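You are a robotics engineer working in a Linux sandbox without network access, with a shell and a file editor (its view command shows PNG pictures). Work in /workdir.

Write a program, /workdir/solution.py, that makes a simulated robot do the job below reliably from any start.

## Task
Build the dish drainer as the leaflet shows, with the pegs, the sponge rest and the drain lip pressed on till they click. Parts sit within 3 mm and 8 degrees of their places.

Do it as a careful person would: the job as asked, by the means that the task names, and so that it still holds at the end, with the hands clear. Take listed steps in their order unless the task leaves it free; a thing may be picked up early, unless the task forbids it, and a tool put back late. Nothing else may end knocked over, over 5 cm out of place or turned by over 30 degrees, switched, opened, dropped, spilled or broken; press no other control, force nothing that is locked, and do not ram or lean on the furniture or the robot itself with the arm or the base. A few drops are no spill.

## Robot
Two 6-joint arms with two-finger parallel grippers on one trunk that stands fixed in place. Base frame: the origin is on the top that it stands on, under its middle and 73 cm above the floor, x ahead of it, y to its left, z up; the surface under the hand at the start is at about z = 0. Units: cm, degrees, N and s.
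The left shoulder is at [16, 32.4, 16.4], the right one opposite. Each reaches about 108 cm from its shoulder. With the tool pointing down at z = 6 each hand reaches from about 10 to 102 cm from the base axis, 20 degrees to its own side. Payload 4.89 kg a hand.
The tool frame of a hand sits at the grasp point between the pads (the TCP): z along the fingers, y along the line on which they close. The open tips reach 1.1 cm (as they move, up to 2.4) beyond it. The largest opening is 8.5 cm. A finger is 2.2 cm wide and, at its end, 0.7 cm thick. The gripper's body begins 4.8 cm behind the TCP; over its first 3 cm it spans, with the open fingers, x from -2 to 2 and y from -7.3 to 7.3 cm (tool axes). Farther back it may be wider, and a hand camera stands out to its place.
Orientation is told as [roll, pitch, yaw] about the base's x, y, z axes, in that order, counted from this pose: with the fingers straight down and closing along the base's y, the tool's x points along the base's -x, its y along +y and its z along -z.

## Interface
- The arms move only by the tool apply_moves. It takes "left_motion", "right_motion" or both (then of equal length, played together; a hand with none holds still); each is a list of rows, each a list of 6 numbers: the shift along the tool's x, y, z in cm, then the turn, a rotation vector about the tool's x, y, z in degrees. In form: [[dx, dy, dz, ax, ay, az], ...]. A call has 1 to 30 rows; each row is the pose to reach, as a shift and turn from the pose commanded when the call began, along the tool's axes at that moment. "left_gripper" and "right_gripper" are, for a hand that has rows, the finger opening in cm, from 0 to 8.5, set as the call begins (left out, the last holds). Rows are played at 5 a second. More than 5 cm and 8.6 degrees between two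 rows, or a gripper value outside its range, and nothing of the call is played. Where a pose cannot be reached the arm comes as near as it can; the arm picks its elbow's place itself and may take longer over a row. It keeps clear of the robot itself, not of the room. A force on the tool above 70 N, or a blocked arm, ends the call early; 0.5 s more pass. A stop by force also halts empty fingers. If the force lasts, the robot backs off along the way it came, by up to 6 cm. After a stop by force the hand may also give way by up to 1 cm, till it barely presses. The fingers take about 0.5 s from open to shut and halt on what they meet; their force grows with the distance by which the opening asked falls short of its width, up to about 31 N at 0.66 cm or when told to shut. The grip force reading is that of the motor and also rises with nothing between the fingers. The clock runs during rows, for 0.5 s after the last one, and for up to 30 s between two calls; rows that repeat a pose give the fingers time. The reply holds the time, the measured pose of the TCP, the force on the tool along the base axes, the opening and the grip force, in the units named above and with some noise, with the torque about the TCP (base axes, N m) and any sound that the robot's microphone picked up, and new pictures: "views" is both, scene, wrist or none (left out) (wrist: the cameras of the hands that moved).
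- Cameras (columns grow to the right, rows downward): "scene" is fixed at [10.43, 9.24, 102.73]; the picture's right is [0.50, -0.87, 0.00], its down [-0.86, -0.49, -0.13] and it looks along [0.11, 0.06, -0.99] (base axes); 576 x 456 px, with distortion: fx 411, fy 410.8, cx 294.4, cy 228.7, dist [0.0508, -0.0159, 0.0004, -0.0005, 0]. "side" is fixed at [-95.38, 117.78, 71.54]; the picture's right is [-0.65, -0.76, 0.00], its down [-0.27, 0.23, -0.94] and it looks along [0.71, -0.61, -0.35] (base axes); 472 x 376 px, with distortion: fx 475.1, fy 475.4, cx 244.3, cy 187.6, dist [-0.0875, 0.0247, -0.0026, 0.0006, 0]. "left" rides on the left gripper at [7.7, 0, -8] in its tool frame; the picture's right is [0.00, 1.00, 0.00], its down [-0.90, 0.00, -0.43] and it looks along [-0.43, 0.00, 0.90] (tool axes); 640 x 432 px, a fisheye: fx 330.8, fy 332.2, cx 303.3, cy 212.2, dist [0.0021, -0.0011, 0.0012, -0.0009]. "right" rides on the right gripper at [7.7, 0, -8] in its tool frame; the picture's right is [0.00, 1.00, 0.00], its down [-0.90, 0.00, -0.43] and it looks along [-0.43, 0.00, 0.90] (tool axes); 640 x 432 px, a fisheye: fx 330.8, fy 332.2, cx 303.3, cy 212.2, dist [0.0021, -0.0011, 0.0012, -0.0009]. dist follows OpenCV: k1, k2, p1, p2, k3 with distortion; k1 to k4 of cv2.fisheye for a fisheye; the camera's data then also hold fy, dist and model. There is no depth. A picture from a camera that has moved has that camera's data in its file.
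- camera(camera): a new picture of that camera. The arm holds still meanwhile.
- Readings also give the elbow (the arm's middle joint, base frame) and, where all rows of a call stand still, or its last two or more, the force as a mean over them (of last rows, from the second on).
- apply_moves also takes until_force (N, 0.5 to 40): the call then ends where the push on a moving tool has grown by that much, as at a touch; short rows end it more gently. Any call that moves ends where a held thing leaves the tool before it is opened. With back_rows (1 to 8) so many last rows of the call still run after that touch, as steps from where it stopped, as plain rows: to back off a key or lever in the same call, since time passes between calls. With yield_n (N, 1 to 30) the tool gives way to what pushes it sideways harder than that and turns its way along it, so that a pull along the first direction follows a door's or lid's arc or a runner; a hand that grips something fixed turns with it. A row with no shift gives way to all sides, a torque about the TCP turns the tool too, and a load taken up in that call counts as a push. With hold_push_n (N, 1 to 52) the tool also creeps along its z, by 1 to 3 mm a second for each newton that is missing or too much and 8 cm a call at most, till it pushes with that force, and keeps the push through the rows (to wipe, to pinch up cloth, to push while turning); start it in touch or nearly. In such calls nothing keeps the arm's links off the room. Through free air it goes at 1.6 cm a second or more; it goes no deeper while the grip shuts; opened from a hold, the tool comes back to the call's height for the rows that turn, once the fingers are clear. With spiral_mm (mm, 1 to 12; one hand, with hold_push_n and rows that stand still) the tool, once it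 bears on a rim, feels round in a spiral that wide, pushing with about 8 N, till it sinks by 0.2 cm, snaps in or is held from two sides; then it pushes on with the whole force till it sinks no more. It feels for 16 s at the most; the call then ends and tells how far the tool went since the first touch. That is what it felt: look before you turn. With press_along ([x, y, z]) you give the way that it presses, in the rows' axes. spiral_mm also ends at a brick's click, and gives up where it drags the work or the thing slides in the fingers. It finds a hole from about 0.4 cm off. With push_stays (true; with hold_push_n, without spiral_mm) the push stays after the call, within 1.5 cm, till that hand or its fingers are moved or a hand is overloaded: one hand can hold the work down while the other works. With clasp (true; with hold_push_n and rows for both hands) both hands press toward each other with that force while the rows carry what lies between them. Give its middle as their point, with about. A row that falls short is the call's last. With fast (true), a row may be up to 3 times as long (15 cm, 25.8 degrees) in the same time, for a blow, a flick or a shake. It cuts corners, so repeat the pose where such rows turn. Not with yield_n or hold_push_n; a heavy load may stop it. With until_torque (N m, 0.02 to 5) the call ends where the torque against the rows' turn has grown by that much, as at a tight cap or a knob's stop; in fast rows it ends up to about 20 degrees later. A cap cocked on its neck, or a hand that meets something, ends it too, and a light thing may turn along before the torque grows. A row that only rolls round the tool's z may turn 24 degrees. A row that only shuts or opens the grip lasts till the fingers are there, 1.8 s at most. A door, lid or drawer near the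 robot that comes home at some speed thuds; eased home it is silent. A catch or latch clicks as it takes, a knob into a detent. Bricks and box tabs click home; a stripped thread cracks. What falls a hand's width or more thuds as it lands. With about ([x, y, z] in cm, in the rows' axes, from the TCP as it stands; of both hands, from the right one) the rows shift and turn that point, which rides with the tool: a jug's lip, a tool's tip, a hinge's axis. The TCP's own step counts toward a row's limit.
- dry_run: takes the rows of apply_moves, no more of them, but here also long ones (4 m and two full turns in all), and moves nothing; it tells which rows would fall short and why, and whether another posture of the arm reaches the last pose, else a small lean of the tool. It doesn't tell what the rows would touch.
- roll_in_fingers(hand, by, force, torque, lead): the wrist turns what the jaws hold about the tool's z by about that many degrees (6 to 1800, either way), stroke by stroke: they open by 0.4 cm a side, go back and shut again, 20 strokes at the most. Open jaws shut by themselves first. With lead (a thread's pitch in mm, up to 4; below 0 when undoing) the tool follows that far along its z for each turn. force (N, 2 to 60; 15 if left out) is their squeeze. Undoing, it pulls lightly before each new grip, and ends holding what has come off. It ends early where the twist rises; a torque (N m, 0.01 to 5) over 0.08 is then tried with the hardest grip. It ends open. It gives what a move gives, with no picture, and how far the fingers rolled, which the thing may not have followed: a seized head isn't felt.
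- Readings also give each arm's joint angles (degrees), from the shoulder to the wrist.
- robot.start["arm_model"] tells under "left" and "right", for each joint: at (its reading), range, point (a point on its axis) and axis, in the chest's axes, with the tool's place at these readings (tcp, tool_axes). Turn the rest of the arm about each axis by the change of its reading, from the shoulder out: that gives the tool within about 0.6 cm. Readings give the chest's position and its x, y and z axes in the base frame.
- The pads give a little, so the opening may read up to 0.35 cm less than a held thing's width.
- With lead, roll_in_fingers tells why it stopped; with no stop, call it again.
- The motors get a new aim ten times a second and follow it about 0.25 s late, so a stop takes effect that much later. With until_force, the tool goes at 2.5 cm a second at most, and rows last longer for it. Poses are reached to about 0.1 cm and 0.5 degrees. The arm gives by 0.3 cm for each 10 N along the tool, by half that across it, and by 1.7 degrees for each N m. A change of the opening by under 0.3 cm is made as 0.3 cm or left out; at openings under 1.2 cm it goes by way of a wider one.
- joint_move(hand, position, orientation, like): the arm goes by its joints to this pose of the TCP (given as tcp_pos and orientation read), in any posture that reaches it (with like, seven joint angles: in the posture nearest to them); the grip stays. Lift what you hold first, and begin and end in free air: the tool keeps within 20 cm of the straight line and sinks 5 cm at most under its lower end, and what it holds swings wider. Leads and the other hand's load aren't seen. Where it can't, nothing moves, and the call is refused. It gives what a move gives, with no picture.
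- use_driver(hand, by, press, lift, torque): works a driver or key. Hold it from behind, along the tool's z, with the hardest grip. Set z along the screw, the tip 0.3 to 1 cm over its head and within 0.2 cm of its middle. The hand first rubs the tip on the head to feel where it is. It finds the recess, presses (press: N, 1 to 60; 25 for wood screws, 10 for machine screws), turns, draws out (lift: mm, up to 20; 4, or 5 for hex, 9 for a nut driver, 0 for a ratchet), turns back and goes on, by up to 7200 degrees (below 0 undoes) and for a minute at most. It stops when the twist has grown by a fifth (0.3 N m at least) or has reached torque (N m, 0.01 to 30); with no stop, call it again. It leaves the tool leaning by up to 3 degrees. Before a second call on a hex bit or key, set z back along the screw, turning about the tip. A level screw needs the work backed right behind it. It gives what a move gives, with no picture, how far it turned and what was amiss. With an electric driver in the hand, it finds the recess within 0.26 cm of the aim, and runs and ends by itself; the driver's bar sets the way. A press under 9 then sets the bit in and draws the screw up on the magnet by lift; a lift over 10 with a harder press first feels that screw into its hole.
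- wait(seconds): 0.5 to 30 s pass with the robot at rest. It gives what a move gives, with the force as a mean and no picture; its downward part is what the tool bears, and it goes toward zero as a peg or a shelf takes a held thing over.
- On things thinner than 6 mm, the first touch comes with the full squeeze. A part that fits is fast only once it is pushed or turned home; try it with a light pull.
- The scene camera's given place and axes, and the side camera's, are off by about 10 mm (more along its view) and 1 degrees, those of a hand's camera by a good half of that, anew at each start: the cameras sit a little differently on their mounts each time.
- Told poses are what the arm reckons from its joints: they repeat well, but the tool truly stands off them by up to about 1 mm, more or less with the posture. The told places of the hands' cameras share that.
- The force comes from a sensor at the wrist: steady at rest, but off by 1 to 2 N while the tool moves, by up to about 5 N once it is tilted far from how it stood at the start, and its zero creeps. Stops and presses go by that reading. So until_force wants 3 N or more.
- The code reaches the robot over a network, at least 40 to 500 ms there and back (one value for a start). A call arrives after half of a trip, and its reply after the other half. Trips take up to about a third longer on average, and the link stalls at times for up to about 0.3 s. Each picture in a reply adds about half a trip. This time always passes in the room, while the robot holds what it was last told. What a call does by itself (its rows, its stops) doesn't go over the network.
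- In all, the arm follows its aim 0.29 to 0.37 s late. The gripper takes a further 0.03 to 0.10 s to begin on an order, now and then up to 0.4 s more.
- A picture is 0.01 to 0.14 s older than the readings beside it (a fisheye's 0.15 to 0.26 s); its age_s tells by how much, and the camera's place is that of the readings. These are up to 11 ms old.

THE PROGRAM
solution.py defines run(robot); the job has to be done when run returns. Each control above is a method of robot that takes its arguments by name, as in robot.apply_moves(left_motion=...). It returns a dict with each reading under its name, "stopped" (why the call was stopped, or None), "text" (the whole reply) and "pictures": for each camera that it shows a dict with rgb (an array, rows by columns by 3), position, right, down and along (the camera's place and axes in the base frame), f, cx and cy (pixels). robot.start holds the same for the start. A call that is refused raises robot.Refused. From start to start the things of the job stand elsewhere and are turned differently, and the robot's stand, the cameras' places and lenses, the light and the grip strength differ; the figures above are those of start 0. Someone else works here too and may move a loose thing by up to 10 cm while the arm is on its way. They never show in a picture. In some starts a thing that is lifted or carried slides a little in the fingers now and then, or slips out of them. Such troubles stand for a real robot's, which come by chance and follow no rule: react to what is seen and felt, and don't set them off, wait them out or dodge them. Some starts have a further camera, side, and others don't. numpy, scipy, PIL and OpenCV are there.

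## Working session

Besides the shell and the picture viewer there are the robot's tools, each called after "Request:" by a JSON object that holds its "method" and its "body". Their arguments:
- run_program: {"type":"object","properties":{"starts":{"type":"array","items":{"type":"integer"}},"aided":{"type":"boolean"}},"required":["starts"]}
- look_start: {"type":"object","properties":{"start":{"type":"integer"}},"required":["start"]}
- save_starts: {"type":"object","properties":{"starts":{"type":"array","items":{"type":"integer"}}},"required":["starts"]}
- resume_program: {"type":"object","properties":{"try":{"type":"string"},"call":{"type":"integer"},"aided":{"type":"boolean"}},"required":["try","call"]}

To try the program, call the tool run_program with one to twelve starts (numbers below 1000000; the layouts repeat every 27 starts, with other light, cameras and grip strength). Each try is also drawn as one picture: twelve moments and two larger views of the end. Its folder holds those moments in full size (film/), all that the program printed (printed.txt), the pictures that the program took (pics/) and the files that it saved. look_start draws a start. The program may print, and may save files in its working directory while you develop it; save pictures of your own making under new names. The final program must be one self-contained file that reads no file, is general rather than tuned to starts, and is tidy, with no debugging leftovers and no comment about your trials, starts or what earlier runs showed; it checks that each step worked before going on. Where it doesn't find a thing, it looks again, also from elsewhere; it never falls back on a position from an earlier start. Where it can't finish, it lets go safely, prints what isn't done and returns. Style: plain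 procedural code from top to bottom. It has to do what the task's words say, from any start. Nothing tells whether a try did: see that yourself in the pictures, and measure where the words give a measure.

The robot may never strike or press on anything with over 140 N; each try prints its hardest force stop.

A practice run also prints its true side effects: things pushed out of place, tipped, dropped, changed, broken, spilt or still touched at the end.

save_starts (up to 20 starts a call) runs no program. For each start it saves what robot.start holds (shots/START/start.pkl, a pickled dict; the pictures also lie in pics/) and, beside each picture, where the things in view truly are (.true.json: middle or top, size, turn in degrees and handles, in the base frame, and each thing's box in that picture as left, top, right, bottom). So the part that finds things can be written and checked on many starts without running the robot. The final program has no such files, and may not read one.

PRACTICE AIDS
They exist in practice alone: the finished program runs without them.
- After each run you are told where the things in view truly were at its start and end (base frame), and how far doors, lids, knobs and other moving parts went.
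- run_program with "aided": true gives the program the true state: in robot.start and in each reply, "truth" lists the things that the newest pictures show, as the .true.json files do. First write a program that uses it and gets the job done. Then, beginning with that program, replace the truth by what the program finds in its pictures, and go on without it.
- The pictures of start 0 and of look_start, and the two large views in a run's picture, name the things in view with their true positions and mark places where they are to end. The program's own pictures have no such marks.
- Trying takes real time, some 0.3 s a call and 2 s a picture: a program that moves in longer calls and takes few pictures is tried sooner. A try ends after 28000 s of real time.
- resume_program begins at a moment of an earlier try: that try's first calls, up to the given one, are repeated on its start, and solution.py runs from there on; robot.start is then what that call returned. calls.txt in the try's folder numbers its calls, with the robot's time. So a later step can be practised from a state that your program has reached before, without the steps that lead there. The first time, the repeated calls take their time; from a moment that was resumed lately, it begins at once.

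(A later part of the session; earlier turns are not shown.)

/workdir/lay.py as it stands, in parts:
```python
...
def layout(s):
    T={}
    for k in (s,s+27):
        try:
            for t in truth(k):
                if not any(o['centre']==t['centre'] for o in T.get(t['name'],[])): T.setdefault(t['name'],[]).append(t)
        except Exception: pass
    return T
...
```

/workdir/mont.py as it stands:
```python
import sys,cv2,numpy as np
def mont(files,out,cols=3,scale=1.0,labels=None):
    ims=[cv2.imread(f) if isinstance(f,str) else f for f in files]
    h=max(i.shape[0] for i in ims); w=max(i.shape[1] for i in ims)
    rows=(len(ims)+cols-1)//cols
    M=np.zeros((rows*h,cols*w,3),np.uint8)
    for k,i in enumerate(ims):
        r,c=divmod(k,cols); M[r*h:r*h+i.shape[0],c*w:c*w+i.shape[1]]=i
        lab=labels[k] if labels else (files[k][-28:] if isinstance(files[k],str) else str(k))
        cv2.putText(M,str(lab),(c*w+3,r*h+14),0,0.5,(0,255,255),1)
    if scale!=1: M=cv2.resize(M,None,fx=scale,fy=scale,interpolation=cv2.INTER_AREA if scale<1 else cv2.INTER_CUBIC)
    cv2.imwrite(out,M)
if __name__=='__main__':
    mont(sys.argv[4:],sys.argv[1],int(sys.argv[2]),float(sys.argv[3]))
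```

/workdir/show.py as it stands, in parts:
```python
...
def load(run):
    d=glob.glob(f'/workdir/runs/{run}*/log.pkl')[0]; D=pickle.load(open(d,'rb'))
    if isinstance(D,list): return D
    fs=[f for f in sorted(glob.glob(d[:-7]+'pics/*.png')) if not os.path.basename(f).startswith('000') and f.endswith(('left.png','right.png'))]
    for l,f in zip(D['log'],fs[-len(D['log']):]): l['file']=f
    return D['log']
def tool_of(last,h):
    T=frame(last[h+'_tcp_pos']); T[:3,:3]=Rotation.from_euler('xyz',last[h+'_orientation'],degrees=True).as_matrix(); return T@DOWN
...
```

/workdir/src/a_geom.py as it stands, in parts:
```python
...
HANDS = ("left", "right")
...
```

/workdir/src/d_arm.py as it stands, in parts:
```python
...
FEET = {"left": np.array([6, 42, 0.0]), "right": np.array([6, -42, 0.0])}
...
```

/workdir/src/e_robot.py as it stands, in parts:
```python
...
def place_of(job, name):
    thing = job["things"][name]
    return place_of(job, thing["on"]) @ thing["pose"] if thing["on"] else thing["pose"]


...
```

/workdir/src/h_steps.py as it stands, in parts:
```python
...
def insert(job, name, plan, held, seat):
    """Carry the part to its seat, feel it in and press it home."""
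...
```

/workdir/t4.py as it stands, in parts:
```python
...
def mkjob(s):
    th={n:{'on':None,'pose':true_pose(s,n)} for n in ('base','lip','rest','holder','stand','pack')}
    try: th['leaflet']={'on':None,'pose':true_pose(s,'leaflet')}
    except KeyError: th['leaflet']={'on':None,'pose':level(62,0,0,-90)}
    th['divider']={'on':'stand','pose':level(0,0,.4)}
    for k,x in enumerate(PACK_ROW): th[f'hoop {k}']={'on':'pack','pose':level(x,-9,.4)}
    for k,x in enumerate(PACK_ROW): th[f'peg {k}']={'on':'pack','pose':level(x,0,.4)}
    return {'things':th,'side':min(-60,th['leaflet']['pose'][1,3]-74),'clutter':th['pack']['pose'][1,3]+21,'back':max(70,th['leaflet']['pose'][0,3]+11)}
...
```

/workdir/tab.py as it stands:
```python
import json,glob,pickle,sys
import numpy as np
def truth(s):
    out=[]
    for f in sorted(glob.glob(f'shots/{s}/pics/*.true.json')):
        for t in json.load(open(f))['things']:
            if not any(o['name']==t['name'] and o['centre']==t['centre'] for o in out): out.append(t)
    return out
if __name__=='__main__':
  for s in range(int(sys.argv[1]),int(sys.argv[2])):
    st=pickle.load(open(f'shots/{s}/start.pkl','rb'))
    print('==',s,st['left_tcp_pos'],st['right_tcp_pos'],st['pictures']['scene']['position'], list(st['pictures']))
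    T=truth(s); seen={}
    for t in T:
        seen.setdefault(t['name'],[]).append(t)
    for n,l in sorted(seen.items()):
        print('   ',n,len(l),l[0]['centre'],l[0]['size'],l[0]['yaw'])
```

```bash
cd /workdir && cat tail.py mk.py lg.py show.py dev.py lay.py t4.py; ls runs; ls runs/013_start14 | head -20
```

```text
# ================================================================ DEVELOPMENT TAIL
import pickle, time, base64, traceback, copy
np.set_printoptions(precision=2, suppress=True, linewidth=190)
DEV = {"log": [], "calls": 0, "states": [], "stack": [], "job": None}
STATE = None
DEV["lines"] = []
def P(*a): DEV["lines"].append(f"[{DEV['calls']:3d} {DEV['job']['last']['time_s'] if DEV['job'] else 0:6.1f}] " + " ".join(map(str, a)))
class Counting:
    def __init__(s, r): s.r = r; s.start = r.start; s.Refused = r.Refused
    def __getattr__(s, n):
        f = getattr(s.r, n)
        def g(**k):
            DEV["calls"] += 1
            r = f(**k)
            if "truth" in r and r["truth"]: DEV["truth"] = r["truth"]
            if n == "apply_moves":
                h = "left" if "left_motion" in k else "right"
                opts = {a: b for a, b in k.items() if not a.endswith("_motion") and a not in ("views", "press_along")}
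                if r["stopped"] or r.get("heard") or "reach" in r["text"] or set(opts) - {h + "_gripper"} or opts.get(h + "_gripper") == 0:
                    P("   ", h[0], opts, "p", r[h + "_tcp_pos"], "F", r.get(h + "_mean force", r[h + "_wrist_force"]), "gap", r[h + "_finger_gap"], "|", (r["stopped"] or "")[:170], "heard " + str(r["heard"]) if r.get("heard") else "", "OUT-OF-REACH" if "out of reach" in r["text"] else "")
            return r
        return g
def snap(job): return copy.deepcopy({k: v for k, v in job.items() if k not in ("robot", "last")})
def wrap(name, before=None, after=None):
    if name not in globals(): return
    f = globals()[name]
    def g(*a, **k):
        if before: before(*a, **k)
        DEV["stack"].append(name)
        try: r = f(*a, **k)
        except Trouble as e:
            if not hasattr(e, "told"): e.told = 1; P("TROUBLE", DEV.get("part"), "in", name, e)
            raise
        finally: DEV["stack"].pop()
        if after: after(r, *a, **k)
        return r
    globals()[name] = g
def flat(p): return None if p is None else np.r_[p[:3, 3], yaw_of(p), tilt_of(p)]
def after_look(v, job, hand):
    pic = job["last"]["pictures"][hand]
    DEV["log"].append(dict(call=DEV["calls"], tag="/".join(DEV["stack"][-2:]) + " " + DEV.get("part", ""), cam=hand, pic={k: x for k, x in pic.items() if k != "rgb"}, mount=job["mounts"][hand], last={k: x for k, x in job["last"].items() if k not in ("pictures", "text")}, state=snap(job)))
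    v["entry"] = DEV["log"][-1]; v["entry"]["truth"] = job["last"].get("truth")
def before_assemble(job, name, *a):
    DEV["part"] = name; DEV["states"].append((DEV["calls"], name, snap(job))); P("=====", name, "cpu %.0f" % time.process_time())
def after_held(r, job, name, view, held, *a):
    view["entry"].update(held0=held, held=r, name=name)
    P("  held", None if r is None else (as_row(r @ inverse(held)), "tip", r[:3, 3] - held[:3, 3], "sup %.2f %d" % support([view], SHAPES[kind_of(name)], view["tool"] @ r)))
    if job["last"].get("truth"):
        k = kind_of(name); b = BULK[k][0]; mid = moved(view["tool"] @ held, (b[0] + b[1]) / 2)
        c = [t for t in job["last"]["truth"] if t["name"].endswith(k)]
        if c:
            t = min(c, key=lambda t: np.linalg.norm(t["centre"] - mid)); P("  TRUE-prior (tool axes)", view["tool"][:3, :3].T @ (t["centre"] - mid), "tilt", t["tilt"], "prior tilt %.1f" % tilt_of(view["tool"] @ held))
def before_locate(job, name, *a): DEV["was"] = job["things"][name]["pose"]
def after_locate(r, job, name, view, *a):
    now = job["things"][name]["pose"]; view["entry"].setdefault("located", {})[name] = now
    P("  locate", name, r, flat(now), "moved", as_row(inverse(DEV["was"]) @ now)[[0, 1, 5]], "sup %.2f %d" % support([veiled(job, view, name)], ensemble(job, name)[0], now))
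wrap("look", after=after_look)
wrap("assemble", before_assemble)
wrap("measure_held", after=after_held)
wrap("ribbing", after=lambda r, *a: P("  ribs %.0f" % (1000 * r)))
wrap("locate", before_locate, after_locate)
wrap("find", after=lambda r, job, name, views: P("  find", name, "%.2f" % r[0], flat(r[1])))
wrap("find_leaflet", after=lambda r, views: P("  find leaflet %.2f" % r[0], flat(r[1])))
wrap("calibrate_camera", after=lambda r, job, hand: P("  mount", hand, as_row(job["mounts"][hand]), "base", flat(place_of(job, "base"))))
wrap("pick", lambda job, name, plan: P("  pick", name, plan["hand"], "lean", plan["lean"], "w", plan["width"], "cost %.1f" % plan["cost"]))
for n in ("insert", "align", "shift", "travel", "follow", "survey", "inspect_holder", "verify", "recover"): wrap(n)
exec(open_extra) if (open_extra := globals().get("EXTRA")) else None
_begin = begin
def begin(robot):
    if STATE:
        job = pickle.loads(base64.b64decode(STATE)); job.update(robot=robot, last=robot.start); globals()["take_stock"] = lambda job: None
    else: job = _begin(robot)
    DEV["job"] = job; return job
_run = run
def run(robot):
    try: _run(Counting(robot))
    except Exception: print(traceback.format_exc()[-700:])
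    finally:
        P("END cpu %.0f" % time.process_time())
        open("full.txt", "w").write("\n".join(DEV["lines"])); print("\n".join(l[:150] for l in DEV["lines"] if "TROUBLE" in l or "END" in l))
        pickle.dump({"log": DEV["log"], "states": DEV["states"]}, open("log.pkl", "wb"))
"""mk.py            -> dev build;  mk.py RUN PART -> dev build resuming at that part;  mk.py final -> clean build"""
import sys,glob,pickle,base64
src=''.join(open(f).read() for f in sorted(glob.glob('/workdir/src/*.py')))
if sys.argv[1:]!=['final']:
    tail=open('/workdir/tail.py').read()
    if len(sys.argv)>2:
        D=pickle.load(open(glob.glob(f'/workdir/runs/{sys.argv[1]}*/log.pkl')[0],'rb'))
        c,n,st=[s for s in D['states'] if s[1]==sys.argv[2]][int(sys.argv[3]) if len(sys.argv)>3 else 0]
        tail=tail.replace('STATE = None',f'STATE = {base64.b64encode(pickle.dumps(st))!r}; DEV["calls"] = {c}'); print('resume at call',c)
    src+=tail
compile(src,'solution.py','exec'); open('/workdir/solution.py','w').write(src)
import sys,re,glob
t=open(glob.glob(f'/workdir/runs/{sys.argv[1]}*/full.txt')[0]).read().split('\n'); a=int(sys.argv[2]) if len(sys.argv)>2 else 0; b=int(sys.argv[3]) if len(sys.argv)>3 else 9999
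for l in t:
    m=re.match(r'\[ *(\d+) +[\d.]+\] (.*)',l)
    if m and a<=int(m[1])<=b:
        x=m[2]
        x=re.sub(r'stopped in row \d+ \(\w+ hand\): ','',x); x=x.replace('the force on the tool changed by as much as was asked','TOUCH'); x=re.sub(r'; the commanded pose.*?(heard|$)',r' \1',x)
        x=re.sub(r"array\(|[(),'{}]|_gripper|hold_|_n\b|_force|it sank and bears again. or is ",'',x); x=re.sub(r' +',' ',x).replace('[ ','[').replace(' ]',']').replace(' 0. ',' 0 ').replace(' 0.]',' 0]')
        print(m[1],x.strip()[:170])
import sys
from dev import *
def load(run):
    d=glob.glob(f'/workdir/runs/{run}*/log.pkl')[0]; D=pickle.load(open(d,'rb'))
    if isinstance(D,list): return D
    fs=[f for f in sorted(glob.glob(d[:-7]+'pics/*.png')) if not os.path.basename(f).startswith('000') and f.endswith(('left.png','right.png'))]
    for l,f in zip(D['log'],fs[-len(D['log']):]): l['file']=f
    return D['log']
def tool_of(last,h):
    T=frame(last[h+'_tcp_pos']); T[:3,:3]=Rotation.from_euler('xyz',last[h+'_orientation'],degrees=True).as_matrix(); return T@DOWN
NOMINAL=frame((7.7,0,-8)); NOMINAL[:3,:3]=unit(np.array([[0,1,0],[-.9023,0,-.4311],[-.4311,0,.9023]])).T
def mk(l,mount=None):
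    pic=l['pic'] if 'rgb' in l['pic'] else dict(l['pic'],rgb=cv2.imread(l['file'])[...,::-1])
    v=make_view(pic,tool_of(l['last'],l['cam']),l.get('mount',NOMINAL) if mount is None else mount); v['hand']=l['cam']
    v['hidden']=[(v['tool'],gripper_solids(np.clip(l['last'][l['cam']+'_finger_gap'],0,8.5)))]; return v
def items(l,v):
    job=l['state']; out=[]
    for n,p in l.get('located',{}).items(): out.append((ensemble(job,n)[0],p))
    if l.get('held') is not None: out.append((SHAPES[kind_of(l['name'])],v['tool']@l['held']))
    elif 'held0' in l: out.append((SHAPES[kind_of(l['name'])],v['tool']@l['held0']))
    return out
if __name__=='__main__':
    L=load(sys.argv[1])
    if len(sys.argv)==2:
        print('; '.join(f"{l['call']} {l['tag']}" for l in L)); sys.exit()
    calls=eval(sys.argv[2]); cols=int(sys.argv[3]); mode=sys.argv[4] if len(sys.argv)>4 else 'full'
    S=[l for l in L if l['call'] in calls]; ims=[]
    for l in S:
        v=mk(l); size=1200//cols
        if mode=='full': ims.append(draw(v,items(l,v),size=size,full=True))
        elif mode=='fit': ims.append(draw(v,items(l,v)[-1:],size=size,pad=35))
        else:
            x0,y0,x1,y1=eval(mode); ims.append(cv2.resize((255*(cv2.imread(l['file'])[y0:y1,x0:x1]/255.)**.7).astype(np.uint8),None,fx=size/(x1-x0),fy=size/(x1-x0),interpolation=cv2.INTER_CUBIC))
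    mont(ims,'v/a.png',cols,1,[f"{l['call']} {l['tag']}" for l in S])
import os
os.environ['OMP_NUM_THREADS']='1'; os.environ['OPENBLAS_NUM_THREADS']='1'
import pickle,glob,time,sys
for f in sorted(glob.glob('/workdir/src/*.py')): exec(compile(open(f).read(),f,'exec'))
from mont import mont
from lay import layout
np.set_printoptions(precision=3,suppress=True,linewidth=170)
def draw(view,items,pad=25,size=400,gam=.75,full=False):
    P=[outline(view,m,p)[1] for m,p in items]; px=np.concatenate(P) if P else np.zeros((0,2))
    if full or not len(px): lo=np.zeros(2,int); hi=np.array([640,432])
    else: lo=np.maximum(px.min(0)-pad,0).astype(int); hi=np.minimum(px.max(0)+pad,(640,432)).astype(int)
    im=view['image'][lo[1]:hi[1],lo[0]:hi[0],::-1]
    scale=size/max(im.shape[:2])
    im=cv2.resize((255*(im/255.)**gam).astype(np.uint8),None,fx=scale,fy=scale,interpolation=cv2.INTER_CUBIC)
    for k,px in enumerate(P):
        for q in (px-lo+.5)*scale-.5: cv2.circle(im,(int(q[0]*16),int(q[1]*16)),11,[(255,0,255),(0,255,0),(255,255,0),(0,0,255)][k%4],-1,cv2.LINE_AA,4)
    return im
NAMES={'base':'drainer base','lip':'drain lip','rest':'sponge rest','holder':'cutlery holder','stand':'slotted block','divider':'cutlery divider','pack':'packing block','leaflet':'drainer leaflet','hoop':'plate hoop','peg':'bottle peg'}
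def true_pose(s,n):
    T=layout(s%27)
    if n=='pack':
        pg=np.mean([t['centre'] for t in T['bottle peg']],0); y=T['plate hoop'][0]['yaw']; hp=np.mean([t['centre'] for t in T['plate hoop']],0)
        P=level(pg[0],pg[1],0,y); return P if (P[:3,1]@(pg-hp))>0 else P@level(0,0,0,180)
    t=T[NAMES[n if n!='stand' else 'divider']][0]; return level(t['centre'][0],t['centre'][1],0,t['yaw'])
from tab import truth
import numpy as np
F={'L':np.array([6,42.]),'R':np.array([6,-42.])}
def layout(s):
    T={}
    for k in (s,s+27):
        try:
            for t in truth(k):
                if not any(o['centre']==t['centre'] for o in T.get(t['name'],[])): T.setdefault(t['name'],[]).append(t)
        except Exception: pass
    return T
if __name__=='__main__':
  for s in range(27):
    T=layout(s); b=T['drainer base'][0]; a=np.radians(b['yaw']); M=np.array([[np.cos(a),-np.sin(a)],[np.sin(a),np.cos(a)]])
    W=lambda u,v: np.array(b['centre'][:2])+M@[u,v]
    out=f'{s:2d} '
    def rr(ps): 
        return '/'.join('%2.0f-%2.0f'%(min(np.linalg.norm(p-F[h]) for p in ps),max(np.linalg.norm(p-F[h]) for p in ps)) if len(ps)>1 else '%2.0f'%np.linalg.norm(ps[0]-F[h]) for h in 'LR')
    for n,pl in (('drain lip',[W(-8.6,-8.5)]),('sponge rest',[W(12.4,-4.5)]),('cutlery holder',[W(12.4,5.2)]),('cutlery divider',[W(12.4,5.2)]),('plate hoop',[W(u,1.5) for u in (-13.7,-3.5)]),('bottle peg',[W(u,v) for u in (.35,5.85) for v in (4.5,-4)])):
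        pk=[np.array(t['centre'][:2]) for t in T[n]]
        out+=f"| {n.split()[1][:4]} {rr(pk)}>{rr(pl)}"+('M%.0f'%min(np.linalg.norm(p) for p in pk+pl) if min(np.linalg.norm(p) for p in pk+pl)<15 else '')+' '
    print(out)
from dev import *
def mkjob(s):
    th={n:{'on':None,'pose':true_pose(s,n)} for n in ('base','lip','rest','holder','stand','pack')}
    try: th['leaflet']={'on':None,'pose':true_pose(s,'leaflet')}
    except KeyError: th['leaflet']={'on':None,'pose':level(62,0,0,-90)}
    th['divider']={'on':'stand','pose':level(0,0,.4)}
    for k,x in enumerate(PACK_ROW): th[f'hoop {k}']={'on':'pack','pose':level(x,-9,.4)}
    for k,x in enumerate(PACK_ROW): th[f'peg {k}']={'on':'pack','pose':level(x,0,.4)}
    return {'things':th,'side':min(-60,th['leaflet']['pose'][1,3]-74),'clutter':th['pack']['pose'][1,3]+21,'back':max(70,th['leaflet']['pose'][0,3]+11)}
if __name__=='__main__':
  for s in range(int(sys.argv[1]),27,2):
    job=mkjob(s); out=f'{s:2d} '; t0=time.time(); free={k:list(v) for k,v in SEATS.items()}
    for n in ['lip','rest','holder','divider']+[f'hoop {k}' for k in range(4)]+[f'peg {k}' for k in range(4)]:
        k=kind_of(n); seat=max(free[k],key=lambda q:min(np.linalg.norm(moved(place_of(job,'base'),q)-FEET[h]) for h in HANDS)); free[k].remove(seat)
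        P=best_plan(job,n,place_of(job,n),seat_poses(job,n,seat),grips(GRIPS[k],20 if k in SHIFTING_GRIPS else 40))
        pk=lambda p:[np.allclose(q,p['parked']) for q in parking_poses(other_hand(p['hand']))].index(True)
        if P: out+=f"{P['hand'][0].upper()}{P['lean']}{'p%d'%pk(P) if pk(P) else ''} "
        else:
            P=shifting_plan(job,n,seat) if k in SHIFTING_GRIPS else []
            out+=f"[{n} "+(f"{P['hand'][0].upper()}{P['lean']} w{P['width']} p{pk(P)} {P['target'][:2,3]}" if P else 'NONE')+'] '
        job['things'][n]={'on':'base','pose':level(*seat)}
    print(out,'%.0fs'%(time.time()-t0),flush=True)
003_start8
004_start8
005_start8
006_start0
006_start1
006_start10
006_start11
006_start12
006_start2
006_start3
006_start4
006_start5
006_start6
006_start7
006_start9
007_start10
008_start10
009_start10
010_start10
011_start10
011_start11
011_start6
011_start9
012_start10
012_start6
012_start9
013_start14
013_start2
013_start4
013_start9
calls.txt
film
film.png
full.txt
log.pkl
pics
printed.txt
solution.py
```

```bash
cd /workdir && nproc && free -g && python lg.py 013_start14 0 40
```

```text
2
               total        used        free      shared  buff/cache   available
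Mem:               3           0           3           0           0           3
Swap:              0           0           0
0 find base 0.00 None
0 find leaflet 0.00 None
1 l p [32.74 32.34 53.81] F [0.5 0.4 -0.7] gap 8.53 | the arm was blocked upper arm on something outside
1 TROUBLE None in follow the left hand did not get through: the arm was blocked upper arm on something outside
8 find base 0.86 [17.79 -3.57 0 81.43 0]
8 find leaflet 0.86 [56.51 -5.4 0 -90.49 0]
9 l p [27.47 32.12 56.01] F [0.3 0.2 -0.4] gap 8.53 | the arm was blocked upper arm on something outside
9 TROUBLE None in follow the left hand did not get through: the arm was blocked upper arm on something outside
20 mount right [7.14 0.04 -8.08 -19.88 -20.21 87.78] base [18.27 -3.66 0 82.19 0]
32 mount left [7.28 -0.02 -7.99 -19.82 -20.58 88.21] base [18.28 -3.69 0 82.17 0]
32 find pack 0.46 [25.68 28.04 0 -72.94 0]
32 find stand 0.27 [37.57 -9.01 0 80.79 0]
32 find holder 0.49 [28.87 -26.73 0 54.66 0]
32 find rest 0.64 [36.75 -6.75 0 86.34 0]
32 find lip 0.62 [24.44 -38.38 0 176.97 0]
39 find pack 0.41 [28.25 29.31 0 -73.43 0]
39 find stand 0.27 [37.44 -9.08 0 84.51 0]
39 find holder 0.49 [28.88 -26.62 0 54.23 0]
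```

```bash
cd /workdir && python lg.py 013_start14 40 400 | cut -c1-150; cat runs/013_start14/printed.txt | tail -30 | cut -c1-200
```

```text
46 find pack 0.52 [28.24 29.21 0 -73.64 0]
46 find stand 0.44 [42.27 -37.65 0 56.38 0]
46 find holder 0.74 [28.86 -26.74 0 51.41 0]
46 ===== lip cpu 66
46 pick lip left lean 10 w 5.4 cost 6.5
51 locate lip True [24.33 -38.27 0 179.34 0] moved [0.12 -0.11 2.37] sup 0.85 154
53 l until: 6 p [24.31 -39.57 2.66] F [-0.33 0.5 0.05] gap 6.92 |
54 locate lip True [24.29 -38.24 0 179.22 0] moved [0.04 -0.03 -0.12] sup 0.88 152
55 l left: 0.0 p [24.31 -39.57 2.67] F [-0.43 0.73 0.16] gap 5.41 |
58 held [-0.02 0.04 0.04 -0.23 -0.11 -0.04] tip [-0.02 0.06 0.03] sup 0.81 145
58 TRUE-prior tool axes [-0.06 -0.03 -0.02] tilt 1 prior tilt 0.4
58 locate base True [18.26 -3.66 0 82.21 0] moved [0.02 0.03 0.04] sup 0.88 104
61 l until: 4 p [24.83 -13.41 5.35] F [2.4 -1.5 -1.5] gap 5.41 | TOUCH
62 l push: 28 spiral_mm: 3 p [24.92 -13.42 4.66] F [0.8 0.57 8.17] gap 5.41 | held from two sides heard snap
63 l push: 28 p [24.93 -13.43 4.62] F [-3.55 5.92 24.04] gap 5.41 |
66 ===== rest cpu 67
66 pick rest left lean 0 w 5.6 cost 3.2
70 locate rest True [36.69 -6.49 0 85.87 0] moved [0.26 0.08 -0.47] sup 0.63 124
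72 l until: 6 p [36.64 -6.49 3.04] F [0.18 0.34 0.01] gap 7.23 |
73 locate rest True [36.69 -6.48 0 85.84 0] moved [0.01 0.01 -0.03] sup 0.53 124
74 l left: 0.0 p [36.64 -6.5 3.08] F [0.25 0.37 2.03] gap 5.59 |
77 held [-0.08 0.05 0 -0.02 -2.07 0.19] tip [-0.19 0.05 -0.] sup 0.51 117
77 TRUE-prior tool axes [-0.04 -0.03 0.03] tilt 0 prior tilt 0.2
77 locate base True [18.3 -3.65 0 82.19 0] moved [0.02 -0.04 -0.02] sup 0.90 86
80 l until: 4 p [24.33 7.89 5.92] F [0.5 0.0 -0.4] gap 5.59 | TOUCH
81 l push: 28 spiral_mm: 3 p [24.3 7.59 5.1] F [0.36 -0.2 6.49] gap 5.59 | held from two sides heard snap
82 l push: 28 p [24.31 7.59 5.1] F [-5.21 4.97 24.29] gap 5.59 |
85 ===== holder cpu 68
90 locate holder True [28.88 -26.42 0 51.57 0] moved [0.26 0.19 0.16] sup 0.72 136
90 ribs -4
90 ribs 86
90 locate holder True [28.81 -26.38 0 51.53 0] moved [-0.01 0.08 -0.04] sup 0.78 141
90 ribs -4
90 ribs 64
90 pick holder right lean 0 w 5.6 cost 3.2
92 locate holder True [28.89 -26.43 0 141.35 0] moved [-0.1 -0.01 -0.18] sup 0.80 177
94 r until: 6 p [28.86 -26.44 8.26] F [0.54 -0.45 0.8] gap 7.12 |
95 locate holder True [28.94 -26.44 0 141.41 0] moved [-0.04 -0.02 0.05] sup 0.65 177
96 r right: 0.0 p [28.86 -26.44 8.3] F [0.03 -0.2 1.02] gap 5.59 |
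99 held [-0.03 0.03 0 0.52 -0.11 0.16] tip [-0.05 -0.05 0] sup 0.68 171
99 TRUE-prior tool axes [0.03 -0.07 -0.02] tilt 0 prior tilt 0.2
99 locate base True [18.2 -3.84 0 82.24 0] moved [-0.2 0.07 0.05] sup 0.82 51
102 r until: 4 p [15.14 8.77 11.15] F [-0.1 0.4 0.4] gap 5.59 | TOUCH
103 r push: 10 spiral_mm: 3 p [15.16 8.89 11.03] F [-0.63 0.16 7.62] gap 5.59 |
105 held [-0.06 0.01 -0.02 0.2 1.98 0.08] tip [0.23 -0.02 -0.02] sup 0.71 171
105 TRUE-prior tool axes [0.19 -0.03 -0.07] tilt 2 prior tilt 0.2
105 locate base True [18.2 -3.84 0 82.22 0] moved [0. 0 -0.03] sup 0.84 54
108 r until: 4 p [15.17 8.85 10.3] F [0.5 -0.5 1.0] gap 5.59 | TOUCH
109 r push: 10 p [15.16 8.88 10.26] F [-0.52 -2.45 8.52] gap 5.59 |
112 ===== divider cpu 70
112 pick divider right lean 0 w 0.4 cost 1.6
114 locate stand True [42.26 -37.63 0 55.04 0] moved [0.01 0.02 -1.34] sup 0.72 124
116 r until: 6 p [42.27 -37.56 11.23] F [0.28 -0.48 0.98] gap 1.92 |
117 locate stand True [42.3 -37.57 0 56.41 0] moved [0.07 -0. 1.37] sup 0.67 117
118 r right: 0.0 p [42.27 -37.55 11.24] F [0.24 -0.42 1.24] gap 0.39 |
121 held [0. 0.06 -0. 1.16 0 -0.05] tip [0. -0.16 -0.] sup 0.87 106
121 TRUE-prior tool axes [0.05 -0.07 0.03] tilt 1 prior tilt 0.2
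121 locate base True [18.19 -3.92 0 82.24 0] moved [-0.09 -0. 0.02] sup 0.86 199
124 r until: 4 p [15.0 8.7 20.62] F [0.3 0.3 0.6] gap 0.39 | TOUCH
125 r push: 10 spiral_mm: 3 p [14.99 8.89 13.22] F [0.49 -0.4 4.25] gap 0.39 | held from two sides
126 r push: 10 p [15.01 8.93 13.21] F [-0.88 -1.5 9.06] gap 0.39 |
129 ===== hoop 1 cpu 71
129 pick hoop 1 right lean 40 w 0.6 cost 5.9
134 locate pack True [28.24 29.29 0 -73.4 0] moved [-0.07 0.03 0.24] sup 0.60 216
136 r until: 6 p [19.01 32.26 10.13] F [-1.41 -1.95 0.42] gap 2.21 |
137 locate pack True [28.22 29.39 0 -73.13 0] moved [-0.1 0 0.27] sup 0.61 233
138 r right: 0.0 p [19.01 32.27 10.15] F [-1.28 -1.51 1.16] gap 0.6 |
141 held [0. 0.02 0 -0.15 0 -0.03] tip [0. 0.04 0] sup 0.47 60
141 TRUE-prior tool axes [-0.23 0.26 -0.32] tilt 6 prior tilt 0.2
141 locate base True [18.2 -3.84 0 82.22 0] moved [0.08 -0. -0.02] sup 0.63 106
144 r until: 4 p [17.22 -7.41 11.97] F [-0.2 -0.4 0.5] gap 0.6 | TOUCH
145 r push: 10 spiral_mm: 3 p [17.05 -7.25 11.51] F [-0.64 -1.48 7.87] gap 0.6 |
147 held [0. 0.04 0 0.53 0 -0.08] tip [0. -0.03 0] sup 0.40 55
147 TRUE-prior tool axes [0.01 0.67 -0.23] tilt 11 prior tilt 0.0
147 locate base True [18.21 -3.84 0 82.17 0] moved [0. -0. -0.05] sup 0.57 108
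150 r until: 4 p [17.25 -7.4 11.55] F [-0.7 -0.5 3.2] gap 0.6 | TOUCH
151 r push: 10 spiral_mm: 3 p [17.38 -7.27 11.01] F [-0.98 -2.41 7.91] gap 0.6 | held from two sides
152 r push: 10 p [17.41 -7.3 10.93] F [-2.18 -3.49 8.78] gap 0.6 |
155 ===== hoop 2 cpu 79
155 pick hoop 2 left lean 0 w 0.6 cost 1.5
160 locate pack True [28.26 29.24 0 -73.67 0] moved [0.15 -0. -0.54] sup 0.55 397
162 l until: 6 p [19.08 28.43 12.27] F [0.0 0.0 -0.5] gap 2.13 | OUT-OF-REACH
163 locate pack True [28.27 29.22 0 -73.61 0] moved [0.03 -0. 0.07] sup 0.50 343
164 l left: 0.0 p [19.08 28.43 12.27] F [0.04 -0.09 -0.47] gap 0.0 |
166 TROUBLE hoop 2 in pick the grip on the hoop 2 failed
168 find pack 0.59 [28.26 29.28 0 -73.42 0]
168 ===== hoop 2 cpu 85
168 pick hoop 2 left lean 0 w 0.6 cost 1.5
170 locate pack True [28.25 29.24 0 -73.65 0] moved [0.04 -0.03 -0.23] sup 0.53 405
172 l until: 6 p [19.13 28.42 12.32] F [-0.3 -0.1 0.1] gap 2.03 | OUT-OF-REACH
173 locate pack True [28.26 29.21 0 -73.63 0] moved [0.03 0 0.01] sup 0.50 346
174 l left: 0.0 p [19.12 28.42 12.32] F [-0.31 -0.09 0.05] gap 0.0 |
176 TROUBLE hoop 2 in pick the grip on the hoop 2 failed
178 find pack 0.57 [28.25 29.28 0 -73.36 0]
178 ===== hoop 2 cpu 91
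178 pick hoop 2 left lean 0 w 0.6 cost 1.5
180 locate pack True [28.25 29.25 0 -73.63 0] moved [0.03 -0.01 -0.27] sup 0.54 404
182 l until: 6 p [19.08 28.47 12.39] F [0.2 0.1 0.2] gap 2.13 | OUT-OF-REACH
183 locate pack True [28.26 29.25 0 -73.6 0] moved [-0. 0.01 0.04] sup 0.50 345
184 l left: 0.0 p [19.08 28.47 12.39] F [0.22 0.2 0.18] gap 0.0 |
186 TROUBLE hoop 2 in pick the grip on the hoop 2 failed
188 find pack 0.60 [28.27 29.26 0 -73.44 0]
188 ===== hoop 3 cpu 97
188 pick hoop 3 left lean 20 w 0.6 cost 3.1
190 locate pack True [28.23 29.26 0 -73.45 0] moved [-0.01 -0.05 -0.01] sup 0.66 208
192 l until: 6 p [20.59 25.11 10.51] F [-0.1 0.62 -0.08] gap 2.13 |
193 locate pack True [28.22 29.26 0 -73.7 0] moved [-0.01 -0.01 -0.25] sup 0.49 179
194 l left: 0.0 p [20.59 25.12 10.51] F [0.2 0.75 0.22] gap 0.6 |
197 held [0. 0.07 0 0.69 0 0.11] tip [0. -0.05 -0.] sup 0.56 44
197 TRUE-prior tool axes [-0.04 0.04 -0.02] tilt 0 prior tilt 0.1
197 locate base True [18.19 -3.84 0 82.18 0] moved [-0. 0.02 0.01] sup 0.70 129
200 l until: 4 p [15.78 -14.06 12.08] F [0.4 -0.5 0.2] gap 0.6 | TOUCH
201 l push: 10 spiral_mm: 3 p [15.73 -14.23 10.65] F [-0.26 -0.28 5.59] gap 0.6 | held from two sides
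202 l push: 10 p [15.74 -14.24 10.64] F [-1.45 0.05 8.34] gap 0.6 |
205 ===== hoop 4 cpu 98
205 pick hoop 4 right lean 10 w 0.6 cost 2.7
209 locate pack True [28.25 29.23 0 -73.52 0] moved [0.04 0.03 0.18] sup 0.64 362
211 r until: 6 p [20.93 21.41 10.54] F [0.94 0.39 0.47] gap 2.08 |
212 locate pack True [28.27 29.22 0 -73.42 0] moved [0.01 0.01 0.1] sup 0.52 302
213 r right: 0.0 p [20.93 21.42 10.56] F [0.76 0.34 0.9] gap 0.6 |
216 held [-0. 0.05 -0. 0.55 -0. -0.04] tip [-0. -0.04 -0.] sup 0.53 50
216 TRUE-prior tool axes [0.06 -0. -0.01] tilt 0 prior tilt 0.3
216 locate base True [18.15 -3.86 0 82.22 0] moved [-0.03 0.03 0.04] sup 0.70 147
219 r until: 4 p [14.56 -17.23 10.73] F [0.6 0.1 1.5] gap 0.6 | TOUCH
220 r push: 10 p [14.57 -17.18 10.72] F [-0.09 -0.24 8.89] gap 0.6 |
223 ===== peg 1 cpu 102
223 pick peg 1 left lean 0 w 1.6 cost 1.4
228 locate pack True [28.23 29.27 0 -73.45 0] moved [-0.06 -0.02 -0.03] sup 0.61 276
230 l until: 6 p [26.67 34.47 12.75] F [0.18 0.49 -0.24] gap 3.07 |
231 locate pack True [28.26 29.24 0 -73.5 0] moved [0.04 0.01 -0.05] sup 0.57 290
232 l left: 0.0 p [26.67 34.46 12.76] F [-0.13 0.32 -0.13] gap 1.56 |
235 held [-0. 0.05 -0.07 0.35 -0.24 0] tip [-0.05 -0.03 -0.07] sup 0.77 61
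235 TRUE-prior tool axes [-0.05 -0.05 -0.03] tilt 1 prior tilt 0.2
235 locate base True [18.21 -3.88 0 82.11 0] moved [-0.01 -0.06 -0.11] sup 0.62 165
238 l until: 4 p [22.86 1.36 13.97] F [-0.3 1.1 -0.2] gap 1.56 | TOUCH
239 l push: 28 spiral_mm: 3 p [23.05 1.14 9.48] F [0.06 0.63 14.92] gap 1.51 | held from two sides heard snap
240 l push: 28 p [23.22 1.04 9.21] F [0.08 3.72 22.7] gap 1.33 |
243 ===== peg 2 cpu 105
243 pick peg 2 left lean 0 w 1.6 cost 1.4
245 locate pack True [28.27 29.21 0 -73.56 0] moved [0.03 0 -0.06] sup 0.55 280
247 l until: 6 p [27.78 30.93 12.8] F [0.59 0.58 -0.19] gap 3.12 |
248 locate pack False [28.27 29.21 0 -73.56 0] moved [0. -0. -0.] sup 0.41 257
249 TROUBLE peg 2 in pick the peg 2 is not between the fingers
251 find pack 0.49 [28.27 29.26 0 -73.44 0]
251 ===== peg 2 cpu 111
251 pick peg 2 left lean 0 w 1.6 cost 1.4
253 locate pack True [28.26 29.2 0 -73.56 0] moved [0.05 -0.02 -0.13] sup 0.50 280
255 l until: 6 p [27.73 30.96 12.74] F [-0.39 0.19 -0.33] gap 3.17 |
256 locate pack False [28.26 29.2 0 -73.56 0] moved [0. 0 0] sup 0.38 252
257 TROUBLE peg 2 in pick the peg 2 is not between the fingers
259 find pack 0.53 [28.27 29.22 0 -73.52 0]
259 ===== peg 2 cpu 118
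259 pick peg 2 left lean 0 w 1.6 cost 1.4
261 locate pack True [28.26 29.21 0 -73.62 0] moved [0.01 -0.01 -0.1] sup 0.55 278
263 l until: 6 p [27.75 30.96 12.75] F [0.02 0.7 -0.28] gap 3.12 |
264 locate pack True [28.35 29.24 0 -73.81 0] moved [0. 0.1 -0.19] sup 0.44 253
265 l left: 0.0 p [27.75 30.96 12.75] F [-0.57 0.93 0.0] gap 1.56 |
268 held [0.01 0.05 -0.03 0.03 0.11 -0.] tip [0.03 0.05 -0.03] sup 0.74 64
268 TRUE-prior tool axes [0.07 -0.01 -0.] tilt 0 prior tilt 0.0
268 locate base True [18.23 -3.88 0 82.13 0] moved [0.01 -0.02 0.02] sup 0.46 119
271 l until: 4 p [22.1 -3.99 13.93] F [-0.1 0.1 -0.6] gap 1.51 | TOUCH
272 l push: 28 spiral_mm: 3 p [22.14 -4.13 9.29] F [-0.03 0.22 15.21] gap 1.27 | held from two sides heard snap
273 l push: 28 p [22.22 -4.25 9.2] F [-1.11 2.46 24.09] gap 1.27 |
276 ===== peg 3 cpu 120
276 pick peg 3 left lean 0 w 1.6 cost 1.3
278 locate pack True [28.27 29.22 0 -73.37 0] moved [-0.01 -0.09 0.44] sup 0.66 220
280 l until: 6 p [28.77 27.5 12.75] F [-0.27 0.42 -0.47] gap 3.12 |
281 locate pack True [28.29 29.23 0 -73.47 0] moved [-0. 0.03 -0.1] sup 0.50 202
282 l left: 0.0 p [28.78 27.49 12.76] F [-0.14 0.14 -0.14] gap 1.56 |
285 held [0.02 0.01 -0.1 0.22 0.96 -0.] tip [0.23 -0.04 -0.1] sup 0.44 56
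285 TRUE-prior tool axes [-0.02 0.02 -3.74] tilt 4 prior tilt 0.5
285 locate base True [18.18 -3.85 0 82.2 0] moved [0.02 0.05 0.08] sup 0.49 101
288 l until: 4 p [14.46 2.37 15.81] F [-0.4 -0.4 4.2] gap 1.2 | TOUCH
289 l push: 28 spiral_mm: 3 p [14.31 2.54 15.82] F [-0.7 -0.77 7.24] gap 1.2 |
291 held [0.02 0.01 -0.05 -0.21 0.64 0] tip [0.15 0.06 -0.05] sup 0.40 54
291 TRUE-prior tool axes [-0.18 0.06 -4.54] tilt 2 prior tilt 1.4
291 locate base True [18.21 -3.83 0 82.22 0] moved [0.02 -0.02 0.02] sup 0.49 113
294 l until: 4 p [14.57 2.45 15.77] F [-0.5 -1.9 4.1] gap 1.2 | TOUCH
295 l push: 28 spiral_mm: 3 p [14.4 2.62 15.83] F [-0.63 -0.91 7.29] gap 1.2 |
297 held [0.01 -0.01 -0. -0.09 0.38 0] tip [0.09 0.01 -0.] sup 0.38 54
297 TRUE-prior tool axes [-0.36 -0.01 -4.52] tilt 2 prior tilt 0.3
297 locate base True [18.19 -3.84 0 82.2 0] moved [-0.01 0.01 -0.03] sup 0.48 114
300 l until: 4 p [14.48 1.94 15.37] F [-0.4 -2.5 5.7] gap 1.25 | TOUCH
301 l push: 28 spiral_mm: 3 p [14.32 2.17 15.4] F [-0.4 -1.07 7.38] gap 1.25 |
303 held [0.02 0.02 -0.02 -0.12 0.83 0] tip [0.2 0.04 -0.03] sup 0.22 55
303 TRUE-prior tool axes [-0.15 -0.06 -4.96] tilt 6 prior tilt 0.6
303 locate base False [18.19 -3.84 0 82.2 0] moved [0. 0 0] sup 0.39 105
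303 TROUBLE peg 3 in align the base is not where it was
309 ===== peg 4 cpu 123
309 pick peg 4 left lean 0 w 1.6 cost 1.1
311 locate pack True [28.27 29.24 0 -73.11 0] moved [-0.01 -0.02 0.36] sup 0.57 137
313 l until: 6 p [29.86 24.09 12.78] F [0.09 0.85 -0.44] gap 3.12 |
314 locate pack True [28.29 29.25 0 -73.18 0] moved [-0.01 0.02 -0.08] sup 0.52 123
315 l left: 0.0 p [29.86 24.09 12.79] F [0.13 0.87 -0.24] gap 1.56 |
318 held [-0.01 0.06 -0.19 1.16 -0.76 -0.] tip [-0.17 -0.19 -0.2] sup 0.56 64
318 TRUE-prior tool axes [-0.14 -0.16 -0.16] tilt 2 prior tilt 0.3
318 locate base False [18.19 -3.84 0 82.2 0] moved [0. 0 0] sup 0.42 120
318 TROUBLE peg 4 in align the base is not where it was
325 END cpu 126
[  1    3.3] TROUBLE None in follow the left hand did not get through: stopped in row 14 (left hand): the arm was blocked (upper arm on something outs
[  9   25.2] TROUBLE None in follow the left hand did not get through: stopped in row 6 (left hand): the arm was blocked (upper arm on something outsi
[166  508.2] TROUBLE hoop 2 in pick the grip on the hoop 2 failed
[176  537.4] TROUBLE hoop 2 in pick the grip on the hoop 2 failed
[186  566.4] TROUBLE hoop 2 in pick the grip on the hoop 2 failed
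[249  726.3] TROUBLE peg 2 in pick the peg 2 is not between the fingers
[257  747.2] TROUBLE peg 2 in pick the peg 2 is not between the fingers
[303  884.8] TROUBLE peg 3 in align the base is not where it was
[318  918.2] TROUBLE peg 4 in align the base is not where it was
[325  937.1] END cpu 126
```

View /workdir/runs/013_start14/film.png

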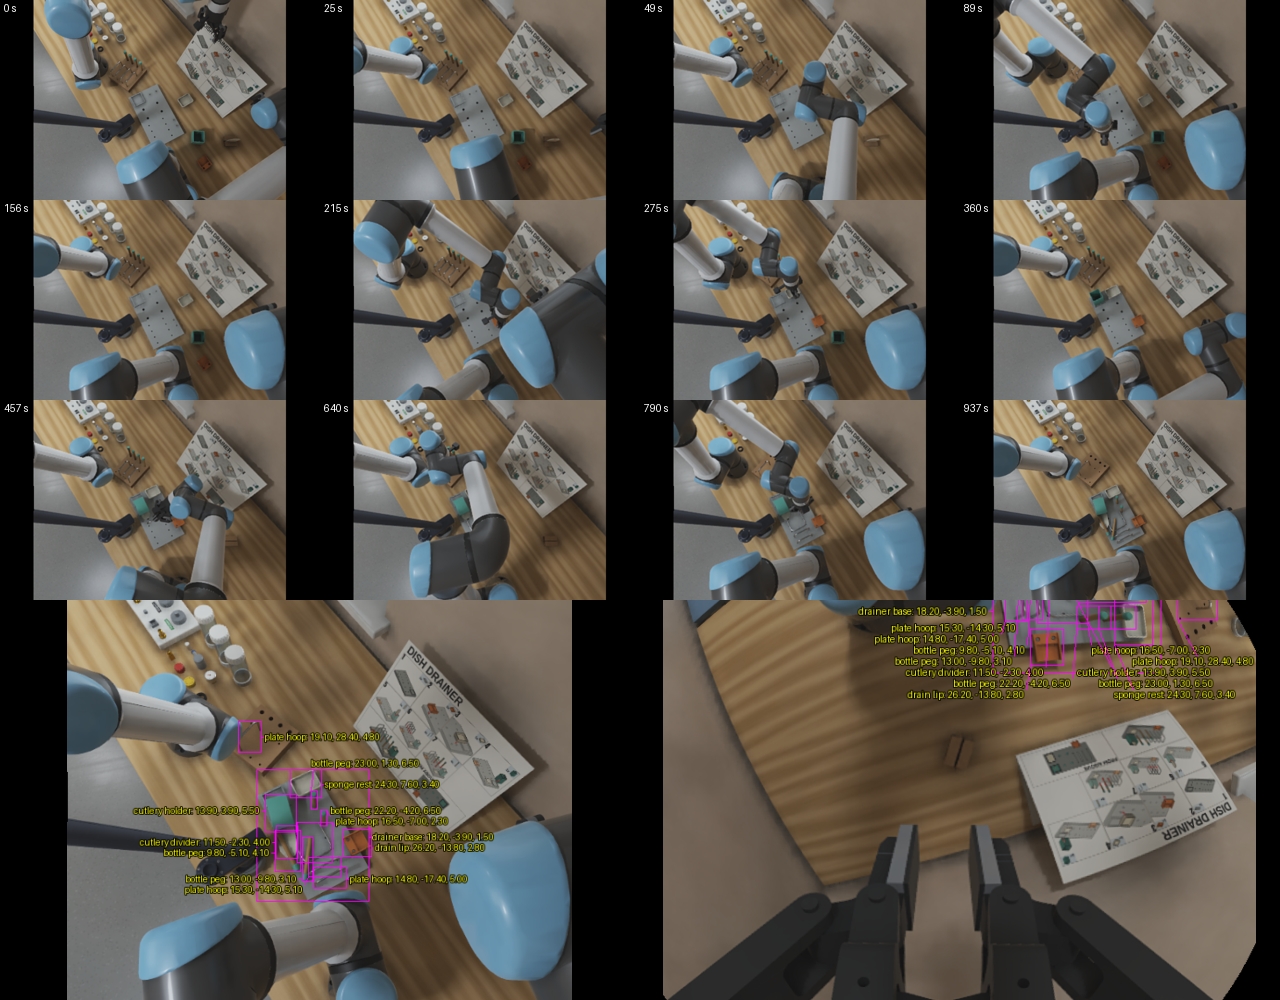

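```bash
cd /workdir && cat > t11.py <<'E'
from dev import *
from t4 import mkjob
from show import tool_of
import pickle
for s in range(27):
    st=pickle.load(open(f'shots/{s}/start.pkl','rb')); job=mkjob(s)
    out=f'{s:2d} '
    for h in HANDS:
        T=tool_of(st,h); out+=f"{h[0]} {T[:3,3].round(0)} yaw {st[h+'_orientation'][2]:.0f} j {np.round(st[h+'_joint angles'])[[0,1,3]]} "
    P=place_of(job,'pack'); pegs=np.array([place_of(job,f'peg {k}')[:2,3] for k in range(4)]); d=pegs-FEET['left'][:2]; k=np.linalg.norm(d,axis=1).argmin()
    S=place_of(job,'stand')[:2,3]-FEET['right'][:2]
    print(out,'peg r %.1f b %.0f'%(np.linalg.norm(d[k]),np.degrees(np.arctan2(d[k,1],d[k,0]))),'stand r %.0f'%np.linalg.norm(S), 'side' in st['pictures'])
E
python t11.py; head -12 runs/013_start14/calls.txt | cut -c1-220
```

```text
 0 l [32. 50. 30.] yaw 0 j [-46. -36. 122.] r [39.  2. 33.] yaw 0 j [39.  5. 87.]  peg r 28.7 b 4 stand r 33 True
 1 l [27. 90. 32.] yaw 0 j [-81.   2.  93.] r [56. -4. 31.] yaw 0 j [25. 16. 76.]  peg r 35.1 b -8 stand r 43 True
 2 l [47. -3. 29.] yaw 0 j [35. 15. 82.] r [ 35. -89.  33.] yaw 0 j [-72.   6.  87.]  peg r 39.5 b -55 stand r 32 True
 3 l [56. -2. 32.] yaw 0 j [30. 23. 66.] r [ 49. -55.  27.] yaw 0 j [-34.  -8. 109.]  peg r 33.2 b -49 stand r 30 True
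 4 l [54. 17. 27.] yaw 0 j [14.  5. 96.] r [ 54. -36.  33.] yaw 0 j [-9. -4. 96.]  peg r 30.7 b -14 stand r 26 True
 5 l [52. 20. 25.] yaw 0 j [ 10.   2. 102.] r [ 49. -28.  29.] yaw 0 j [  1.  -7. 106.]  peg r 32.9 b -15 stand r 20 True
 6 l [51. 23. 29.] yaw 0 j [  6.  -3. 101.] r [ 57. -27.  28.] yaw 0 j [ 2.  4. 97.]  peg r 28.8 b -20 stand r 32 True
 7 l [39. 87. 24.] yaw 0 j [-68.   9.  96.] r [56.  2. 31.] yaw 0 j [29. 22. 69.]  peg r 30.1 b -13 stand r 38 True
 8 l [62. 17. 24.] yaw 0 j [11. 16. 87.] r [ 51. -24.  25.] yaw 0 j [  6.  -2. 106.]  peg r 40.1 b -36 stand r 35 True
 9 l [48. -0. 29.] yaw 0 j [33. 12. 85.] r [ 42. -43.  30.] yaw 0 j [-23. -21. 114.]  peg r 28.4 b -29 stand r 25 True
10 l [56.  5. 27.] yaw 0 j [24. 16. 82.] r [ 51. -41.  24.] yaw -0 j [-16.  -7. 112.]  peg r 35.4 b -25 stand r 32 True
11 l [59. 10. 27.] yaw 0 j [19. 15. 83.] r [ 53. -46.  30.] yaw 0 j [-22.  -5. 101.]  peg r 28.6 b -26 stand r 38 True
12 l [55. 10. 33.] yaw 0 j [20. 11. 81.] r [ 49. -35.  26.] yaw 0 j [ -9. -10. 112.]  peg r 35.0 b -17 stand r 30 True
13 l [42. 54. 26.] yaw 0 j [-39. -17. 117.] r [47.  7. 26.] yaw 0 j [38. 19. 81.]  peg r 27.6 b 15 stand r 37 True
14 l [56.  7. 32.] yaw -0 j [23. 14. 79.] r [ 52. -34.  26.] yaw 0 j [ -7.  -5. 108.]  peg r 19.9 b -26 stand r 36 True
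15 l [59. 25. 30.] yaw 0 j [ 4.  7. 90.] r [ 64. -22.  25.] yaw 0 j [ 6. 16. 86.]  peg r 39.4 b -8 stand r 36 True
16 l [63. 45. 29.] yaw 0 j [-16.   9.  88.] r [ 55. -10.  32.] yaw 0 j [20. 10. 83.]  peg r 29.7 b 5 stand r 32 True
17 l [56. 22. 27.] yaw -0 j [ 8.  6. 95.] r [ 58. -23.  35.] yaw 0 j [ 7.  6. 83.]  peg r 27.4 b -12 stand r 45 True
18 l [40. 59. 25.] yaw 0 j [-47. -17. 118.] r [47.  3. 26.] yaw 0 j [35. 15. 85.]  peg r 28.4 b -12 stand r 37 True
19 l [59. 39. 26.] yaw 0 j [-11.   4.  99.] r [55. -9. 33.] yaw 0 j [21. 12. 79.]  peg r 33.8 b -24 stand r 26 True
20 l [51. 24. 28.] yaw 0 j [  5.  -4. 104.] r [ 54. -16.  27.] yaw 0 j [14.  5. 96.]  peg r 25.4 b -19 stand r 26 True
21 l [60. 35. 30.] yaw 0 j [-7.  6. 91.] r [ 54. -14.  25.] yaw 0 j [16.  8. 95.]  peg r 42.9 b -12 stand r 27 True
22 l [20. 80. 30.] yaw 0 j [-89. -15. 110.] r [39.  4. 30.] yaw 0 j [41.  8. 88.]  peg r 38.4 b 2 stand r 38 True
23 l [52. 20. 30.] yaw 0 j [10.  1. 96.] r [ 50. -25.  27.] yaw 0 j [  4.  -4. 105.]  peg r 37.1 b -9 stand r 35 True
24 l [50. 38. 32.] yaw 0 j [-13. -10. 103.] r [47. -8. 34.] yaw 0 j [25.  3. 88.]  peg r 27.9 b -24 stand r 36 True
25 l [62.  9. 30.] yaw 0 j [19. 20. 74.] r [ 59. -43.  27.] yaw 0 j [-15.   4.  97.]  peg r 29.5 b -27 stand r 29 True
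26 l [55. 13. 26.] yaw 0 j [17.  9. 93.] r [ 59. -36.  29.] yaw 0 j [-8.  4. 94.]  peg r 35.3 b -16 stand r 37 True
1 3.3 s apply_moves
2 5.7 s apply_moves
3 9.7 s apply_moves
4 10.6 s apply_moves
5 13.9 s apply_moves
6 14.9 s apply_moves
7 18.5 s apply_moves
8 19.5 s apply_moves
9 25.2 s apply_moves
10 27.3 s apply_moves
11 32.7 s apply_moves
12 33.7 s apply_moves
```

```bash
cd /workdir && ls runs/013_start14/film runs/013_start14/pics | head -30; python - <<'E'
import cv2,glob,numpy as np
fs=sorted(glob.glob('/workdir/runs/013_start14/film/*.png'))
ims=[cv2.resize(cv2.imread(f)[60:260,80:330],None,fx=2.4,fy=2.4,interpolation=cv2.INTER_CUBIC) for f in fs[:4]]
im=np.vstack([np.hstack(ims[:2]),np.hstack(ims[2:])]); cv2.imwrite('/workdir/v/a.png',(255*(im/255.)**.7).astype(np.uint8))
E
python - <<'E'
import sys; sys.path.insert(0,'/workdir')
from lay import layout
T=layout(14)
for n in ('plate hoop','bottle peg','packing block'):
    for t in T[n]: print(n,t['centre'],t['size'],t['yaw'])
E
```

```text
runs/013_start14/film:
00_0s.png
01_25s.png
02_49s.png
03_89s.png
04_156s.png
05_215s.png
06_275s.png
07_360s.png
08_457s.png
09_640s.png
10_790s.png
11_937s.png

runs/013_start14/pics:
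000_left.json
000_left.png
000_right.json
000_right.png
000_scene.json
000_scene.png
000_side.json
000_side.png
005_right.json
005_right.png
008_right.json
008_right.png
010_right.json
010_right.png
017_right.json
plate hoop [15.2, 30.4, 4.8] [0.6, 9.2, 8.9] -73.0
plate hoop [16.3, 27.0, 4.8] [0.6, 9.2, 8.9] -73.0
plate hoop [17.4, 23.6, 4.8] [0.6, 9.2, 8.9] -73.0
plate hoop [18.5, 20.1, 4.8] [0.6, 9.2, 8.9] -73.0
bottle peg [23.8, 33.1, 6.3] [1.6, 1.6, 11.8] 107.0
bottle peg [24.9, 29.7, 6.3] [1.6, 1.6, 11.8] 107.0
bottle peg [26.0, 26.3, 6.3] [1.6, 1.6, 11.8] 107.0
bottle peg [27.0, 22.8, 6.3] [1.6, 1.6, 11.8] 107.0Traceback (most recent call last):
  File "<stdin>", line 5, in <module>
KeyError: 'packing block'
```

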